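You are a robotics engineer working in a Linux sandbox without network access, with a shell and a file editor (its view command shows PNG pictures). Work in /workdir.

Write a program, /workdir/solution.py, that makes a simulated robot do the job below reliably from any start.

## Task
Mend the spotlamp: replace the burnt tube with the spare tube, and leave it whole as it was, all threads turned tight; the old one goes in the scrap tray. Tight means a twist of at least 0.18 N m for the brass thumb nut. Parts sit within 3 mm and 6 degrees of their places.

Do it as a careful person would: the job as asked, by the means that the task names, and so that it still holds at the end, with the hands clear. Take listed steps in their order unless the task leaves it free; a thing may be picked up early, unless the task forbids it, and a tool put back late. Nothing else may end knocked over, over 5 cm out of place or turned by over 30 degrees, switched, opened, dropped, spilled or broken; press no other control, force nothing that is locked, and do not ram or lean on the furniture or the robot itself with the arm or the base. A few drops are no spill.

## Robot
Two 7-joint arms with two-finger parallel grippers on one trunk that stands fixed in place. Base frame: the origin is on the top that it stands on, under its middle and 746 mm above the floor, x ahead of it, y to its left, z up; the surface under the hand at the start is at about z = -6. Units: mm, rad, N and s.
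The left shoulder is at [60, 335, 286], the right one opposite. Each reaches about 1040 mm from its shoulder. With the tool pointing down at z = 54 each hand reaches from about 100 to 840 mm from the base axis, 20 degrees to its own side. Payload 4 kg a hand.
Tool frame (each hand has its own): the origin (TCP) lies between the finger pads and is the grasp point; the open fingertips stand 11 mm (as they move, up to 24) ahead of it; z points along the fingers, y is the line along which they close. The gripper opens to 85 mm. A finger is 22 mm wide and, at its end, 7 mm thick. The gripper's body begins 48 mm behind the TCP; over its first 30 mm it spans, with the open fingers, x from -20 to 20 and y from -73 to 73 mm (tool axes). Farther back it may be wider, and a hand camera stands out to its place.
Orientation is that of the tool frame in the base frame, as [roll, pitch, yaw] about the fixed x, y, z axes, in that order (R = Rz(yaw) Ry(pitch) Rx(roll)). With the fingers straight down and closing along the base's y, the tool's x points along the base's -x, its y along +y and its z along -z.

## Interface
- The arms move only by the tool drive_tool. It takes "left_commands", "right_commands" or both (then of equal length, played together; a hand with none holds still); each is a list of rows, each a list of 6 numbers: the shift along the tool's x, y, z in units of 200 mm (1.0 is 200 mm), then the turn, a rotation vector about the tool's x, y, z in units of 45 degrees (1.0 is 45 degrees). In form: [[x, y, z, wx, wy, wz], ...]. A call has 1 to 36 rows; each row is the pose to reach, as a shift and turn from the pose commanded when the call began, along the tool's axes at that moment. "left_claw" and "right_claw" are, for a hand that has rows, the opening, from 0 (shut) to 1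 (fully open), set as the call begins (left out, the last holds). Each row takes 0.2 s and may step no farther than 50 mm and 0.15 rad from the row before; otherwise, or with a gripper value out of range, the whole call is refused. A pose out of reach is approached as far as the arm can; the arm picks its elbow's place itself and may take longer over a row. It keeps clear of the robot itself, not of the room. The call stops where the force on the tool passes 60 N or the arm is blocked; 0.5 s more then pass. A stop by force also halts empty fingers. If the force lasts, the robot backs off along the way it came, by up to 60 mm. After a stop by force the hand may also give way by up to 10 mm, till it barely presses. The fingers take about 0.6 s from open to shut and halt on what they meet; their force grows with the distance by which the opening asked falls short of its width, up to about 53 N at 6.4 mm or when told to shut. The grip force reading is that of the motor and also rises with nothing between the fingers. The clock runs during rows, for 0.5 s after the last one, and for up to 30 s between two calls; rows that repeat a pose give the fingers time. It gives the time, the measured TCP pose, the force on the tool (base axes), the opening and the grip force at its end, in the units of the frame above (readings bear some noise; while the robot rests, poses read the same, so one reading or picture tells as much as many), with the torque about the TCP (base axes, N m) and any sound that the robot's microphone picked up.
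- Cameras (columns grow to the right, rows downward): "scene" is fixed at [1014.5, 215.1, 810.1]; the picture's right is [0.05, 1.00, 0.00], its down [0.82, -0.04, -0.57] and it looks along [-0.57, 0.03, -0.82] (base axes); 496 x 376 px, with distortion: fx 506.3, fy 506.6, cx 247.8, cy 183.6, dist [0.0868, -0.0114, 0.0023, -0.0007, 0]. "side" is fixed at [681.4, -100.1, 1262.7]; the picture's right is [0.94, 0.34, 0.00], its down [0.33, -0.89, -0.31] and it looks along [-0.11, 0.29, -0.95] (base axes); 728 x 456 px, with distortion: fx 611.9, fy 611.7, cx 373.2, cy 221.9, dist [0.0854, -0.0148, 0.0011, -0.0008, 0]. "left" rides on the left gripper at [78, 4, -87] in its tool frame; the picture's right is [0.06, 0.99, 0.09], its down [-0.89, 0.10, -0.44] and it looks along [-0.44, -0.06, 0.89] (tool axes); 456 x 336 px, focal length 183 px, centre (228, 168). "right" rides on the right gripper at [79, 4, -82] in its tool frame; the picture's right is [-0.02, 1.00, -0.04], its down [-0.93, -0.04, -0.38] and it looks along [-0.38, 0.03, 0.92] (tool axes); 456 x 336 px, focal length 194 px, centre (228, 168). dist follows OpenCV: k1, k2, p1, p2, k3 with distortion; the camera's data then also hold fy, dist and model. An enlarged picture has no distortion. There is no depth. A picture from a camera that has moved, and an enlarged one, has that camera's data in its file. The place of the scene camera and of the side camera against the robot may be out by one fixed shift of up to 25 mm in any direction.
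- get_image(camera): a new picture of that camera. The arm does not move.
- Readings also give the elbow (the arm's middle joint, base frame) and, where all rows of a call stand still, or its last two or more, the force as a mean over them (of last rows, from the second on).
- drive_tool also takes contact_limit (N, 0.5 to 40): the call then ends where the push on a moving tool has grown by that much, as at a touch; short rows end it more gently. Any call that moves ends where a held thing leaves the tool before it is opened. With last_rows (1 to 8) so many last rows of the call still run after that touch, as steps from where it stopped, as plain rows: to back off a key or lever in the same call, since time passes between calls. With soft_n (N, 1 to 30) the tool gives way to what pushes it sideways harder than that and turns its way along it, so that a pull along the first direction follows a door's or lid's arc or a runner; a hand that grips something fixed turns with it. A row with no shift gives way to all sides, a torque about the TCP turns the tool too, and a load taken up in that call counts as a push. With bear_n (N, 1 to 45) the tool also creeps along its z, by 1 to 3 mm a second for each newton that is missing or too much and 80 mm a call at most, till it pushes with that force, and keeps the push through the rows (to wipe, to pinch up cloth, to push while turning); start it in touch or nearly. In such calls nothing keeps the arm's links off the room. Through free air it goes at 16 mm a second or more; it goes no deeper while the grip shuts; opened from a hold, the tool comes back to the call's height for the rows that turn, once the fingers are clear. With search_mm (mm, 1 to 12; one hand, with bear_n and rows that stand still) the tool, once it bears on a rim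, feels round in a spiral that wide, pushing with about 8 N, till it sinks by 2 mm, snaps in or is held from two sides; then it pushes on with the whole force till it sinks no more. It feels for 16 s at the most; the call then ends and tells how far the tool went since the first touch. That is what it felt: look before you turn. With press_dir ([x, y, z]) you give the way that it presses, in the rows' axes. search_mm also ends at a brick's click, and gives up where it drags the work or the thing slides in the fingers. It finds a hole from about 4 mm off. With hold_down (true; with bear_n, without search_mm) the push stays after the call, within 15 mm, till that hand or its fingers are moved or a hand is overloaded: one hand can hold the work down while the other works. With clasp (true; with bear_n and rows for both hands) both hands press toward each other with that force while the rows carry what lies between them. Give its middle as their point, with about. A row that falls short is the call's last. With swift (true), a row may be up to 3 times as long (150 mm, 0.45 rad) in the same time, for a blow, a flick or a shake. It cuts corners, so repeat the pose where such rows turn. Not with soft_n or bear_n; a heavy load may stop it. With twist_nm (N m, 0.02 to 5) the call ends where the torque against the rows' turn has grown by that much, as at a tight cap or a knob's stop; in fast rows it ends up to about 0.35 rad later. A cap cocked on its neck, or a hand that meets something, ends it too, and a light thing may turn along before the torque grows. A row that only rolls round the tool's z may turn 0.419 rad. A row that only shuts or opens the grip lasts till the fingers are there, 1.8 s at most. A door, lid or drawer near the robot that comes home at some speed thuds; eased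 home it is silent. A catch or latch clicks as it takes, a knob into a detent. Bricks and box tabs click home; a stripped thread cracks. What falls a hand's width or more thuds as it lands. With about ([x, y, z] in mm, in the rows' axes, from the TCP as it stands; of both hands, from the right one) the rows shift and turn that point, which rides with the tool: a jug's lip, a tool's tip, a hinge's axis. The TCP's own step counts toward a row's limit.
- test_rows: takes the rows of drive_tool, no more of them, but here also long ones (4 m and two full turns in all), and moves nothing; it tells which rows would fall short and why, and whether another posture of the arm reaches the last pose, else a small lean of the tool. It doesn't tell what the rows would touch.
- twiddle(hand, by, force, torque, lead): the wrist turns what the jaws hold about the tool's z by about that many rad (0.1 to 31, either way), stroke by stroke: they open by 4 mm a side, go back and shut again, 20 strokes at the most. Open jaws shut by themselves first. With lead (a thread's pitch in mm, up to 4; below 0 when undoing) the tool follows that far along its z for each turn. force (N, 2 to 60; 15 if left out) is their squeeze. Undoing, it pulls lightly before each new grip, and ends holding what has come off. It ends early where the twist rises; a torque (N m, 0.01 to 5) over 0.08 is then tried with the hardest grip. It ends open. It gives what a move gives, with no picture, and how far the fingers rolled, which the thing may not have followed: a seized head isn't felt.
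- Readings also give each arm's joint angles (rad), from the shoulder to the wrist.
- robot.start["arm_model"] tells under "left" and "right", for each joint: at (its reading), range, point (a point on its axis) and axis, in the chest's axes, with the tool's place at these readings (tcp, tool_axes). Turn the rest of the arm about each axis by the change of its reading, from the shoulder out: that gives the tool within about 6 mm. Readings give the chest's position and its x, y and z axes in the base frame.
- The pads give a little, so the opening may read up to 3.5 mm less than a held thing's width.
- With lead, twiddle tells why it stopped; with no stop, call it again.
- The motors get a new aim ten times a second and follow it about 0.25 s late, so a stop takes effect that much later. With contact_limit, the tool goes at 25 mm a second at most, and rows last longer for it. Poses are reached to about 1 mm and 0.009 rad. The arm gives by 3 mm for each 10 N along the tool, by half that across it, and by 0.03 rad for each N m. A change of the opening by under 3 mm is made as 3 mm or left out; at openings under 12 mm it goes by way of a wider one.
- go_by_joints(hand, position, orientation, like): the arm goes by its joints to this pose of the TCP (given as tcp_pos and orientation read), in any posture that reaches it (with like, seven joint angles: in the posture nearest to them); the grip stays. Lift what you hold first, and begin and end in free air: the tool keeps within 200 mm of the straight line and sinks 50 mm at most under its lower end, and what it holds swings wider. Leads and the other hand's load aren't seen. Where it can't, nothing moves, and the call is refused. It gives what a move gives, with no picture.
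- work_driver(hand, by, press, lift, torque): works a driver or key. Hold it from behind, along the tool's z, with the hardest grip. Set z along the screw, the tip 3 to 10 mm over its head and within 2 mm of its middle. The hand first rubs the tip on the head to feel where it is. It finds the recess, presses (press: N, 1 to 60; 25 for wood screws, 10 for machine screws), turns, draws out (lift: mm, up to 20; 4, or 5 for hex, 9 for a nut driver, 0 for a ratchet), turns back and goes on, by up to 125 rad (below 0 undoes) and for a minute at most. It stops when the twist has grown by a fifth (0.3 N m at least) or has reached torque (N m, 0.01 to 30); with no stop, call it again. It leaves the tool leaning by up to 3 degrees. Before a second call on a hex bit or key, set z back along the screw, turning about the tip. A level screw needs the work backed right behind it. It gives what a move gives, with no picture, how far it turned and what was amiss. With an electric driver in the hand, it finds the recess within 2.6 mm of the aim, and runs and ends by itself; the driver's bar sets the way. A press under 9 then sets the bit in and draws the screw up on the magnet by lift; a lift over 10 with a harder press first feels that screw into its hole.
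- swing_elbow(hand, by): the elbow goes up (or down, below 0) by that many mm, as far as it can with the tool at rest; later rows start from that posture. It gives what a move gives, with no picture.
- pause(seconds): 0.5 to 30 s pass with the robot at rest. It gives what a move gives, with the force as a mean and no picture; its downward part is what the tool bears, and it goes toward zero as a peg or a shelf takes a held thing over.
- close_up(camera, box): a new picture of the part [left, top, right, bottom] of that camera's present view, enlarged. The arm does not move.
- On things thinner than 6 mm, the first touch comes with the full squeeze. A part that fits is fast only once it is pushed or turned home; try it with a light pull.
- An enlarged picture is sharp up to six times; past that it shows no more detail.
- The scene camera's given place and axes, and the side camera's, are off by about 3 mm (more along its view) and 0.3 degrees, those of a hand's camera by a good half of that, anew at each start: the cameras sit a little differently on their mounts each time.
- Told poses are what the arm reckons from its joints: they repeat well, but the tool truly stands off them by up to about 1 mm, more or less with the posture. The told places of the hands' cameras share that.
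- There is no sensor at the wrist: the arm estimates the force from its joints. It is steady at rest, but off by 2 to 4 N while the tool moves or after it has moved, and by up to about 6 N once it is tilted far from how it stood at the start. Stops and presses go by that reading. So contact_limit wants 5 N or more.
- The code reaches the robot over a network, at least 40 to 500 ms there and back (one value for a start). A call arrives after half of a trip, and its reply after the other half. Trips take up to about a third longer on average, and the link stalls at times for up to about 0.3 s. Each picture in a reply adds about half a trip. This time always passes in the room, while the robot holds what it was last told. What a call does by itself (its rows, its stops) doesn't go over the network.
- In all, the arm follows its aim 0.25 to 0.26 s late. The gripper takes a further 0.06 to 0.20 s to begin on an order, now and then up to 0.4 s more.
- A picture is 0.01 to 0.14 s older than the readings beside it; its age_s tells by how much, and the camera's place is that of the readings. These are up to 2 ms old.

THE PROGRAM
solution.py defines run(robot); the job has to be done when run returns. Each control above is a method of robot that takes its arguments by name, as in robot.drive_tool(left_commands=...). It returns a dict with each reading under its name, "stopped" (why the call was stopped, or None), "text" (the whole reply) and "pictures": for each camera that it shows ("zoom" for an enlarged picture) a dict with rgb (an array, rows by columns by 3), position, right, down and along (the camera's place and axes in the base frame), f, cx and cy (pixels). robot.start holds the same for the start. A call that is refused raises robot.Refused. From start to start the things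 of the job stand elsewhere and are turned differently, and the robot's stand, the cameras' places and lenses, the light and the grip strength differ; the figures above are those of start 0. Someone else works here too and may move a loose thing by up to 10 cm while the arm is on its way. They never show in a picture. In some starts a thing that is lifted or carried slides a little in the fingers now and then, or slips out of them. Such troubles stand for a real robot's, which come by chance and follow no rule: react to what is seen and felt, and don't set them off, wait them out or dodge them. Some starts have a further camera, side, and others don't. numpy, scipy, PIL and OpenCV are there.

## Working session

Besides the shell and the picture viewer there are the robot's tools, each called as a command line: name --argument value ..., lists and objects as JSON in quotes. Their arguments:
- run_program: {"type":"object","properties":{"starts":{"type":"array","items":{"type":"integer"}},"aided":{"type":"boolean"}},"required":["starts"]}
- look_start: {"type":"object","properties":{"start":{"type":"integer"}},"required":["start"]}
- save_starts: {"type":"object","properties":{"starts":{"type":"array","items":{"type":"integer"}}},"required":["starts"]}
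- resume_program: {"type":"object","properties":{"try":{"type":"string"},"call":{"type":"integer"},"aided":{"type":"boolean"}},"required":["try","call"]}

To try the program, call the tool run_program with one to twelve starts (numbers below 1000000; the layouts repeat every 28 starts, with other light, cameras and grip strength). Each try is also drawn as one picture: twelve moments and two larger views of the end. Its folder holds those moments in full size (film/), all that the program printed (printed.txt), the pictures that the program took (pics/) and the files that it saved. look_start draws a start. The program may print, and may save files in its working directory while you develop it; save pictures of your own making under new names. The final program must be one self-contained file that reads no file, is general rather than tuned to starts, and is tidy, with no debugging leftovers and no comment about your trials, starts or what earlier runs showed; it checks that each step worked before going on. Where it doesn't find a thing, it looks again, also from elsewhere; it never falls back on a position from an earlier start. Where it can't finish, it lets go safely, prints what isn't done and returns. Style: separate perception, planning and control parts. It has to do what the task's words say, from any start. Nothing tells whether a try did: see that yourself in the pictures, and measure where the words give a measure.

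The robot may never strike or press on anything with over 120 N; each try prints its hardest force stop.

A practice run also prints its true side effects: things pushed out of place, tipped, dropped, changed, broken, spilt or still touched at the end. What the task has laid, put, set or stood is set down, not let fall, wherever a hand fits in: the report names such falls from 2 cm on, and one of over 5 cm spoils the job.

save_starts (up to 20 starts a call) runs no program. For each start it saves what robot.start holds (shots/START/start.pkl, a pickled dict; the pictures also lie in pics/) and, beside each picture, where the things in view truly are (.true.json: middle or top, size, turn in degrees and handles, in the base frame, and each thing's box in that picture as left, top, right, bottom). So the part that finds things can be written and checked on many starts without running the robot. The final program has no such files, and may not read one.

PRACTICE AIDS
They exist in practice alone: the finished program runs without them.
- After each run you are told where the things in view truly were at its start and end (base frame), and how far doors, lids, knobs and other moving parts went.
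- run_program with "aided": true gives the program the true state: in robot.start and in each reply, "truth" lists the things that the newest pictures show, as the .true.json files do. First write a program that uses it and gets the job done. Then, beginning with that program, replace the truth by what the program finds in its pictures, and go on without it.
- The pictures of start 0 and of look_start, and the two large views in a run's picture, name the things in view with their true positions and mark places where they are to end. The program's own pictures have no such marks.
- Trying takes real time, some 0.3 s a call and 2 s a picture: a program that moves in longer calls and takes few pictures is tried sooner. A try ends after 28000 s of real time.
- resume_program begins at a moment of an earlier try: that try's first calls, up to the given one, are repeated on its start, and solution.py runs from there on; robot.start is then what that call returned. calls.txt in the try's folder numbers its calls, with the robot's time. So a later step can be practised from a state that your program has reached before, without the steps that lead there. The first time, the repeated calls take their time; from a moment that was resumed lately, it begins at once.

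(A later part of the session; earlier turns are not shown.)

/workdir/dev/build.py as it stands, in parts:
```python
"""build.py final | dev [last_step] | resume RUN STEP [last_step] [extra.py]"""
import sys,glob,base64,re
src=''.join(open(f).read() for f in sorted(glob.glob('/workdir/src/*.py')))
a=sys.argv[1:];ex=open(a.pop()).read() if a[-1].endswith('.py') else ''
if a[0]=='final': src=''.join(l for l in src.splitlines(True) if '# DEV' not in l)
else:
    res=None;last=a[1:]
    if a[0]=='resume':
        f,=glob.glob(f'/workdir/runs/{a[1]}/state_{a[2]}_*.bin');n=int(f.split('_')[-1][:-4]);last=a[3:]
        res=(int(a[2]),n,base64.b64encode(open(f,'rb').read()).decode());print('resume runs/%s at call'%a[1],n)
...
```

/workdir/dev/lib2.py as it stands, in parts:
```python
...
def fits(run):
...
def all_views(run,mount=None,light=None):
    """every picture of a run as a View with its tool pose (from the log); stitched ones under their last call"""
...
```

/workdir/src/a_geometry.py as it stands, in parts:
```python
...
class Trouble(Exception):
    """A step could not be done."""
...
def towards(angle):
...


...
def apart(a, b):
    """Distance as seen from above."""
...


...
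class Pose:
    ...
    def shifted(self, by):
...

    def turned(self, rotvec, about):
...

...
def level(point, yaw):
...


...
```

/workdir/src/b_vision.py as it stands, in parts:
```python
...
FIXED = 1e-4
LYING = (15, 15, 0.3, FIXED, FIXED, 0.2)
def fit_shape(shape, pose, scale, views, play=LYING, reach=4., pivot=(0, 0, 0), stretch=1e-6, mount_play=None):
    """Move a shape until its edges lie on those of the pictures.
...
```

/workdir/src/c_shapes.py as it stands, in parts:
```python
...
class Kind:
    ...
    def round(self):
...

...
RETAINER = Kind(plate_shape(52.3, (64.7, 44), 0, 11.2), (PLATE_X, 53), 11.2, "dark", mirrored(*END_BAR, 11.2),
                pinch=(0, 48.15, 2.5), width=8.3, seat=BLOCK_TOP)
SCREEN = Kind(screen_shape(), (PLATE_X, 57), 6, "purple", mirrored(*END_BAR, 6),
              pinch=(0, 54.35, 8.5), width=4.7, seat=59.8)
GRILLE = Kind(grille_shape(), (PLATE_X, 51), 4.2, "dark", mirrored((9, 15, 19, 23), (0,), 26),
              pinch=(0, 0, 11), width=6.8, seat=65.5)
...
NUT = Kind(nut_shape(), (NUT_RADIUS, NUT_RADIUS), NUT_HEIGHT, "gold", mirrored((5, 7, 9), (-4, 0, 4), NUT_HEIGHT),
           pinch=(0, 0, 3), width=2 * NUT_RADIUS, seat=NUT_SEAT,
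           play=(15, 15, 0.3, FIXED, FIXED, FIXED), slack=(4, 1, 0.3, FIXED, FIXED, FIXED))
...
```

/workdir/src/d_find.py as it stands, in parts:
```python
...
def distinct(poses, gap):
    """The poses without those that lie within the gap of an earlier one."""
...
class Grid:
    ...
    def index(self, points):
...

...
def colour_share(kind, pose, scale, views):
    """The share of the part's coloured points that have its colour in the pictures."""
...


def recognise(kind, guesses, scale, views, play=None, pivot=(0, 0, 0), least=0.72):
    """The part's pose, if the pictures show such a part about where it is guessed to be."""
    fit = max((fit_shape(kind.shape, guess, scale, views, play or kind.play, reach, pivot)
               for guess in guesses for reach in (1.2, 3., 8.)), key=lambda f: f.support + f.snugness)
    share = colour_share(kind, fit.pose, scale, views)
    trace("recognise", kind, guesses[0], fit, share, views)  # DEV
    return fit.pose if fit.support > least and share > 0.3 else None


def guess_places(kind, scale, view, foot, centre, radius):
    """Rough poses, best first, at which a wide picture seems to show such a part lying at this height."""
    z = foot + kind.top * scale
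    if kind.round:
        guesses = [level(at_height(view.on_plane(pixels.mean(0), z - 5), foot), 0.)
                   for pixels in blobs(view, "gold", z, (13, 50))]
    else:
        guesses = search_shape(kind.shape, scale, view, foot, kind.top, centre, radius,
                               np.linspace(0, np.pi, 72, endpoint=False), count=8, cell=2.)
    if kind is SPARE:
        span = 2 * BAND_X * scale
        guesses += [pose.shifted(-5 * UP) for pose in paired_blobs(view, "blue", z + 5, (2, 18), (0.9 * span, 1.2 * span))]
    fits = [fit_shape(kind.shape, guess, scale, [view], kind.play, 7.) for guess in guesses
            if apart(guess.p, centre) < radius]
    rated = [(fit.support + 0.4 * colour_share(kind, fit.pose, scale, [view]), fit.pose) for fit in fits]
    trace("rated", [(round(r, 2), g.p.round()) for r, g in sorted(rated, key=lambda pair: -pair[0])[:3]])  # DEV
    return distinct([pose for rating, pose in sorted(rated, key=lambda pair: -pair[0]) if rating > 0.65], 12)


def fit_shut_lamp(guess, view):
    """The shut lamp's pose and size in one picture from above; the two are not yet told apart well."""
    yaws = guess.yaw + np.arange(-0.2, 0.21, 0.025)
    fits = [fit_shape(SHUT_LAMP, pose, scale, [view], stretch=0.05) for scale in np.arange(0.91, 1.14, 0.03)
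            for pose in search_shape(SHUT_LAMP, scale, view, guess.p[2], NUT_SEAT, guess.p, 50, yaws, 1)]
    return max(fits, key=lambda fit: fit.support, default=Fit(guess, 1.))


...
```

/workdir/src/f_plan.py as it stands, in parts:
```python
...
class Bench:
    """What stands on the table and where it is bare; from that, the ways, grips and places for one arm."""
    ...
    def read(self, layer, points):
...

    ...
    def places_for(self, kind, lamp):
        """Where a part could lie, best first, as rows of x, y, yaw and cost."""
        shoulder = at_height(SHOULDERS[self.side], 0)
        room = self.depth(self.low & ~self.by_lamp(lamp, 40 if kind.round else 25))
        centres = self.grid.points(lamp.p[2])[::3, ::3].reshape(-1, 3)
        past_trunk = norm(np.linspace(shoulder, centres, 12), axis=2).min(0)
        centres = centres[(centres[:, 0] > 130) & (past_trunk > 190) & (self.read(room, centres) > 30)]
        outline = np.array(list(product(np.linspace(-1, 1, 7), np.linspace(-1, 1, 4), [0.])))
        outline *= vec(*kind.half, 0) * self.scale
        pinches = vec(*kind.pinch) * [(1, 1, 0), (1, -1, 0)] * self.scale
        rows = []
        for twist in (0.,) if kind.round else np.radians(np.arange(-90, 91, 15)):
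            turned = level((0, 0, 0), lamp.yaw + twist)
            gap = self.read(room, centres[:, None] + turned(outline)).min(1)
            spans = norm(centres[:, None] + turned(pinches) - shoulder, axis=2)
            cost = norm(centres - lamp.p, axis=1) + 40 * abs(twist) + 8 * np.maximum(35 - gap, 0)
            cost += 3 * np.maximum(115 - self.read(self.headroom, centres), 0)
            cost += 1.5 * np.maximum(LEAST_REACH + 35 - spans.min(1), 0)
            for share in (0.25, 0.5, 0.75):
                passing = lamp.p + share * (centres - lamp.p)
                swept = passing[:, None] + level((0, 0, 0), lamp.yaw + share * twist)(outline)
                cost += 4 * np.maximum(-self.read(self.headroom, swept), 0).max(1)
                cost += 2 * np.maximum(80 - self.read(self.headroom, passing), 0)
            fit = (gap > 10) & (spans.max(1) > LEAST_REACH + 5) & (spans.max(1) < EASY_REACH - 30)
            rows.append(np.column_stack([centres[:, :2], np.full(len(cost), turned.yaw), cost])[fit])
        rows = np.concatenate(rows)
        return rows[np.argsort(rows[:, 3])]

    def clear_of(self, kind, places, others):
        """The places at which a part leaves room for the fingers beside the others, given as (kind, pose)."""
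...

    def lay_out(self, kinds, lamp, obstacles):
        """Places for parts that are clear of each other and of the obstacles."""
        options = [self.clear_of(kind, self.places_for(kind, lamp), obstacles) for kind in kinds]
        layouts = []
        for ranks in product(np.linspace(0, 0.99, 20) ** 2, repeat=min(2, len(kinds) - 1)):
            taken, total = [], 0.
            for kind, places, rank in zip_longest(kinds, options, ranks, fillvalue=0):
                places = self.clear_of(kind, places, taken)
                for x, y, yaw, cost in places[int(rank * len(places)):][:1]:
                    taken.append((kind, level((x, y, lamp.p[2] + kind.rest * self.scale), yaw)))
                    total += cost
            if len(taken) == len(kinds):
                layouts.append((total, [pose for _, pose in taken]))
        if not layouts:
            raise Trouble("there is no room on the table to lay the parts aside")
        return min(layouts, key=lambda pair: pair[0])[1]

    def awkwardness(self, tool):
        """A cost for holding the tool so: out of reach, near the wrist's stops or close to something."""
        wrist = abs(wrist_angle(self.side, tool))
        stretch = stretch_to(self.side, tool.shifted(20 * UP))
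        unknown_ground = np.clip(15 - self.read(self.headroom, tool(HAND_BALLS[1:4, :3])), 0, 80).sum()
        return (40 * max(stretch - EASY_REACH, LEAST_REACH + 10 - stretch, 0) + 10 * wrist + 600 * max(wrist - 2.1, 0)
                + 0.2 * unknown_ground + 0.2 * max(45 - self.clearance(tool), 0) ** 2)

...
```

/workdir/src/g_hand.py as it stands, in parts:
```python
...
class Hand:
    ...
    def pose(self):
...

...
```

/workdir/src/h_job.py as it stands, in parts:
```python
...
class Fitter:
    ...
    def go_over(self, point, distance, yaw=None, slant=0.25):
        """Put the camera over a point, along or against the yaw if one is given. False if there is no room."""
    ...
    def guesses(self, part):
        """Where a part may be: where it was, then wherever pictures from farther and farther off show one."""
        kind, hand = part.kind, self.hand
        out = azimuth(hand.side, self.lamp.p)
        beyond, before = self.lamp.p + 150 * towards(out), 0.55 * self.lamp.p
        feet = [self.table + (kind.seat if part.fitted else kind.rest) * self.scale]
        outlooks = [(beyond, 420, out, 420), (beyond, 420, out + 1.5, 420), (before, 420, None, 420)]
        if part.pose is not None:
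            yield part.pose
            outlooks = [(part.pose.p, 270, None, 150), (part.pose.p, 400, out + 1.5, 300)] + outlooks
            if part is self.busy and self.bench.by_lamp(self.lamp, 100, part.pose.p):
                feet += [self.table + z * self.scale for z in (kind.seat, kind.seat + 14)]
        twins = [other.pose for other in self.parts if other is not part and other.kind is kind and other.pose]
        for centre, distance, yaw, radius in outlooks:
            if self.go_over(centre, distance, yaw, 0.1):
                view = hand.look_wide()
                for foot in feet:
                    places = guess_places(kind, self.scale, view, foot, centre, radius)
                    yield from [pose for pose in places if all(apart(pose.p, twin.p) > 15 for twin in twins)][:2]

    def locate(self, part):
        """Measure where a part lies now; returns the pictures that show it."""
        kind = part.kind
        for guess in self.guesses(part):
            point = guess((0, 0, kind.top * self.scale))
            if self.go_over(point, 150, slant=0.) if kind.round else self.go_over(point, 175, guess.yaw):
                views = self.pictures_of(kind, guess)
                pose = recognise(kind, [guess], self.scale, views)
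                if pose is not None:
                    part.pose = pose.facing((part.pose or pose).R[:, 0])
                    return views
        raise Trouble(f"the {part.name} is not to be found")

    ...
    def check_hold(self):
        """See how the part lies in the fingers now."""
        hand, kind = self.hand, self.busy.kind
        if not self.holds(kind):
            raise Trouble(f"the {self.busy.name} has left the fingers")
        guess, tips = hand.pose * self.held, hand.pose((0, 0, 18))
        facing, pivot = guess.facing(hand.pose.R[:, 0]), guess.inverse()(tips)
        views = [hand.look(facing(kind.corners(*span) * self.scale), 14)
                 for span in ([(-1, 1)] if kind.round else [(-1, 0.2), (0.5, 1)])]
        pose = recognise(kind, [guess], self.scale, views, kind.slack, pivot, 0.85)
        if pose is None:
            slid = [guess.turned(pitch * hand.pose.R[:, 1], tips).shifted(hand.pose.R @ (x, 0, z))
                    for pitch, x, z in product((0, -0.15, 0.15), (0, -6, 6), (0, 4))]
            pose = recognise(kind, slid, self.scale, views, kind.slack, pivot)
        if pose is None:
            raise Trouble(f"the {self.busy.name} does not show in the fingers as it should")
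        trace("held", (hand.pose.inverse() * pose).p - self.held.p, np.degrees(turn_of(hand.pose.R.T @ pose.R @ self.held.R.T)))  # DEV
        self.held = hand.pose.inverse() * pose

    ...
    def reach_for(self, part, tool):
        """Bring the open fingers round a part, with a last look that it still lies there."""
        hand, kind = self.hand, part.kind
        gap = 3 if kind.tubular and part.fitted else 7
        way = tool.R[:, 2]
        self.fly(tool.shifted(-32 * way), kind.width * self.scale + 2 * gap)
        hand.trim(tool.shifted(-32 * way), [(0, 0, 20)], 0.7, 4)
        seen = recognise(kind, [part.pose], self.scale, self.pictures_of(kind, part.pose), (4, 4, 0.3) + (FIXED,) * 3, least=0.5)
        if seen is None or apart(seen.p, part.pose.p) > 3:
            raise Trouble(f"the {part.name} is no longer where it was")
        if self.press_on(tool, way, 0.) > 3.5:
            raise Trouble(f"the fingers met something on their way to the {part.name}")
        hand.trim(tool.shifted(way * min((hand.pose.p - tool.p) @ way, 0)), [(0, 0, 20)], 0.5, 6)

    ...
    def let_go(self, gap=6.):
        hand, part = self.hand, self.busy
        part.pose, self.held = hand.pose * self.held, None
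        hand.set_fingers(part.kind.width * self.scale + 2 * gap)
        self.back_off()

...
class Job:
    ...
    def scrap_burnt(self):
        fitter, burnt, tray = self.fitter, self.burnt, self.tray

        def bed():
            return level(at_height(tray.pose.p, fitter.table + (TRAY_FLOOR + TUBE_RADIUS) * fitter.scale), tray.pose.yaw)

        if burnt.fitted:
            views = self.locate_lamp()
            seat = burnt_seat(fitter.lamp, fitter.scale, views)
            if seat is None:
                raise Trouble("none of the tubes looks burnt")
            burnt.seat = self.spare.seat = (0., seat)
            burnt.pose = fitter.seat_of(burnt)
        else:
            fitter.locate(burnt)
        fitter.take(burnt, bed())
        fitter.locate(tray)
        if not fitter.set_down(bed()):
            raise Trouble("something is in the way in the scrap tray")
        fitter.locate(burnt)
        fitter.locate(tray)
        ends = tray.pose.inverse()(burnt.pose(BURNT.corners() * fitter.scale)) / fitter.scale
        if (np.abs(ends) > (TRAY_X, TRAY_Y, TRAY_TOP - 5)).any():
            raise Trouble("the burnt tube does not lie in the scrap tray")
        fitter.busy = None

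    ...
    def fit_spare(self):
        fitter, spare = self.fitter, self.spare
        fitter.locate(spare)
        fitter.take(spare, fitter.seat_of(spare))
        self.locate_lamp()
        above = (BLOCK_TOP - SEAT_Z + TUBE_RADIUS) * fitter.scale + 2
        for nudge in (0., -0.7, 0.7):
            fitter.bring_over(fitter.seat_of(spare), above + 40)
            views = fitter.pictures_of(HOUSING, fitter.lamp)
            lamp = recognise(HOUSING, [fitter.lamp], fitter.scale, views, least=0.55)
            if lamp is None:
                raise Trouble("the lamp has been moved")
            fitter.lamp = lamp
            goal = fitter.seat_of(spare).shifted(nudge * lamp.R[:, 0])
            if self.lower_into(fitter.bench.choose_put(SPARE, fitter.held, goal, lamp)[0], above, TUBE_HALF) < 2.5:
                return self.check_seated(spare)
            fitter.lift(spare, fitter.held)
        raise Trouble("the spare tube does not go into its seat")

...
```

View /workdir/view/a.png

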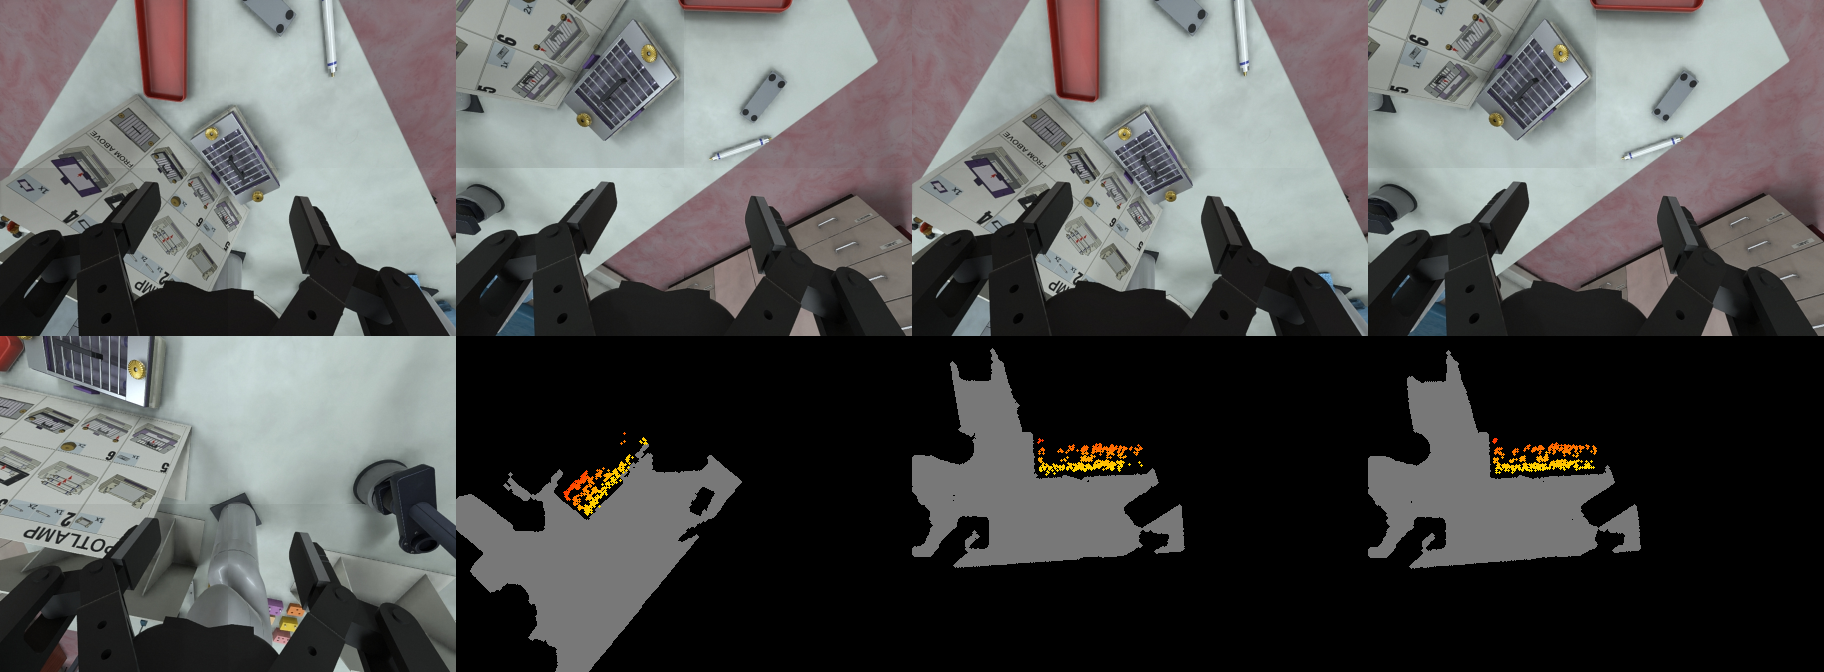

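```bash
cd /workdir && python3 - <<'E'
p=open('src/d_find.py').read()
a=p.index('def recognise');b=p.index('def guess_places')
p=p[:a]+'''def recognise(kind, guess, scale, views, play=None, pivot=(0, 0, 0), least=0.72):
    """The part's pose, if the pictures show such a part about where it is guessed to be."""
    def best(fits):
        return max(fits, key=lambda f: f.support + f.snugness + 0.3 * colour_share(kind, f.pose, scale, views))

    play = play or kind.play
    fit = best(fit_shape(kind.shape, guess, scale, views, play, reach, pivot) for reach in (1.2, 3., 8.))
    if fit.support < 0.9 and not kind.round:
        starts = [guess.turned(pitch * play[4] * guess.R[:, 1], guess(pivot)).shifted(guess.R @ (x, 0, z * play[2]))
                  for x, z, pitch in product((0, -5, 5), (0, -0.8, 0.8), (0, -1.3, 1.3) if play[4] > FIXED else (0,))]
        fit = best([fit] + [fit_shape(kind.shape, start, scale, views, play, 4., pivot) for start in starts])
    share = colour_share(kind, fit.pose, scale, views)
    trace("recognise", kind, guess, fit, share, views)  # DEV
    return fit.pose if fit.support > least and share > 0.3 else None


'''+p[b:]
a=p.index('    fits = [fit_shape(kind.shape, guess, scale, [view], kind.play');b=p.index('def fit_shut_lamp')
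p=p[:a]+'''    fits = [fit_shape(kind.shape, guess, scale, [view], kind.play if kind.tubular else LYING, 7.)
            for guess in guesses if apart(guess.p, centre) < radius]
    shares = [colour_share(kind, fit.pose, scale, [view]) for fit in fits]
    rated = [(fit.support + 0.4 * share, fit.pose) for fit, share in zip(fits, shares) if share > 0.2]
    trace("rated", [(round(r, 2), g.p.round()) for r, g in sorted(rated, key=lambda pair: -pair[0])[:3]])  # DEV
    return distinct([pose for rating, pose in sorted(rated, key=lambda pair: -pair[0]) if rating > 0.65], 12)


'''+p[b:]
open('src/d_find.py','w').write(p)
p=open('src/h_job.py').read()
a=p.index('        pose = recognise(kind, [guess], self.scale, views, kind.slack, pivot, 0.85)');b=p.index('''        if pose is None:
            raise Trouble(f"the {self.busy.name} does not show''')
p=p[:a]+"        pose = recognise(kind, guess, self.scale, views, kind.slack, pivot)\n"+p[b:]
p=p.replace('[guess], self','guess, self').replace('[part.pose], self','part.pose, self').replace('[fitter.lamp], fitter','fitter.lamp, fitter')
p=p.replace('''        beyond, before = self.lamp.p + 150 * towards(out), 0.55 * self.lamp.p
''','').replace('''        outlooks = [(beyond, 420, out, 420), (beyond, 420, out + 1.5, 420), (before, 420, None, 420)]
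''','''        outlooks = [(self.lamp.p + 210 * towards(out + angle), 430, out + angle, 380) for angle in (0, 1, -1)]
        outlooks.append((0.55 * self.lamp.p, 430, None, 380))
''').replace("self.go_over(centre, distance, yaw, 0.1)","self.go_over(centre, distance, yaw)")
open('src/h_job.py','w').write(p)
p=open('src/f_plan.py').read()
a=p.index('        layouts = []');b=p.index('    def awkwardness')
p=p[:a]+'''        for fineness in (16, 40, 90):
            layouts = []
            for ranks in product(np.linspace(0, 0.999, fineness) ** 2, repeat=min(2, len(kinds) - 1)):
                taken, total = [], 0.
                for kind, places, rank in zip_longest(kinds, options, ranks, fillvalue=0):
                    places = self.clear_of(kind, places, taken)
                    if not len(places):
                        break
                    x, y, yaw, cost = places[int(rank * len(places))]
                    taken.append((kind, level((x, y, lamp.p[2] + kind.rest * self.scale), yaw)))
                    total += cost
                else:
                    layouts.append((total, [pose for _, pose in taken]))
            trace("layouts", fineness, len(layouts))  # DEV
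            if layouts:
                return min(layouts, key=lambda pair: pair[0])[1]
        raise Trouble("there is no room on the table to lay the parts aside")

'''+p[b:]
p=p.replace("[::3, ::3].reshape(-1, 3)","[::2, ::2].reshape(-1, 3)").replace("(past_trunk > 190)","(past_trunk > 175)")
open('src/f_plan.py','w').write(p)
E
cat > /tmp/v.py <<'E'
exec(open('/workdir/dev/lib2.py').read())
def trace(*a): print(a[:3]) if a[0]!='recognise' else print(a[3].pose.p,np.degrees(a[3].pose.tilt),a[3].support,a[4])
for r in ('014_start1','014_start20'):
  F,P,get,view=fits(r)
  for i in [i for i,f in enumerate(F) if f[1]=='lamp'][:1+(r[-1]=='0')]:
    _,_,lamp,s,W=get(i);V=all_views(r,W[0].mount);pl=[v for n,v in V.items() if v.kind=='plain' and n<F[i][0]][-10:];t0=time.time()
    B=Bench('left' if r[-1]=='1' else 'right',list(zip(pl[::2],pl[1::2])),lamp,s);B.lay_out((GRILLE,SCREEN,RETAINER,NUT,NUT),lamp,[]);print(time.time()-t0)
for i in (1,4):
    k,g,f,s,V=get(i);t0=time.time();recognise(k,g,s,V);print(time.time()-t0)
E
python3 /tmp/v.py; python3 dev/build.py dev
```

```text
('layouts', 16, 256)
1.6308350563049316
('layouts', 16, 14)
0.8740448951721191
('layouts', 16, 6)
0.8715558052062988
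[ 743.32 -396.82    1.76] 3.4376015225286656 1.0 0.9473684210526315
0.3674318790435791
[ 743.21 -397.15    1.83] 3.442574948533069 1.0 0.9473684210526315
0.36843276023864746
```

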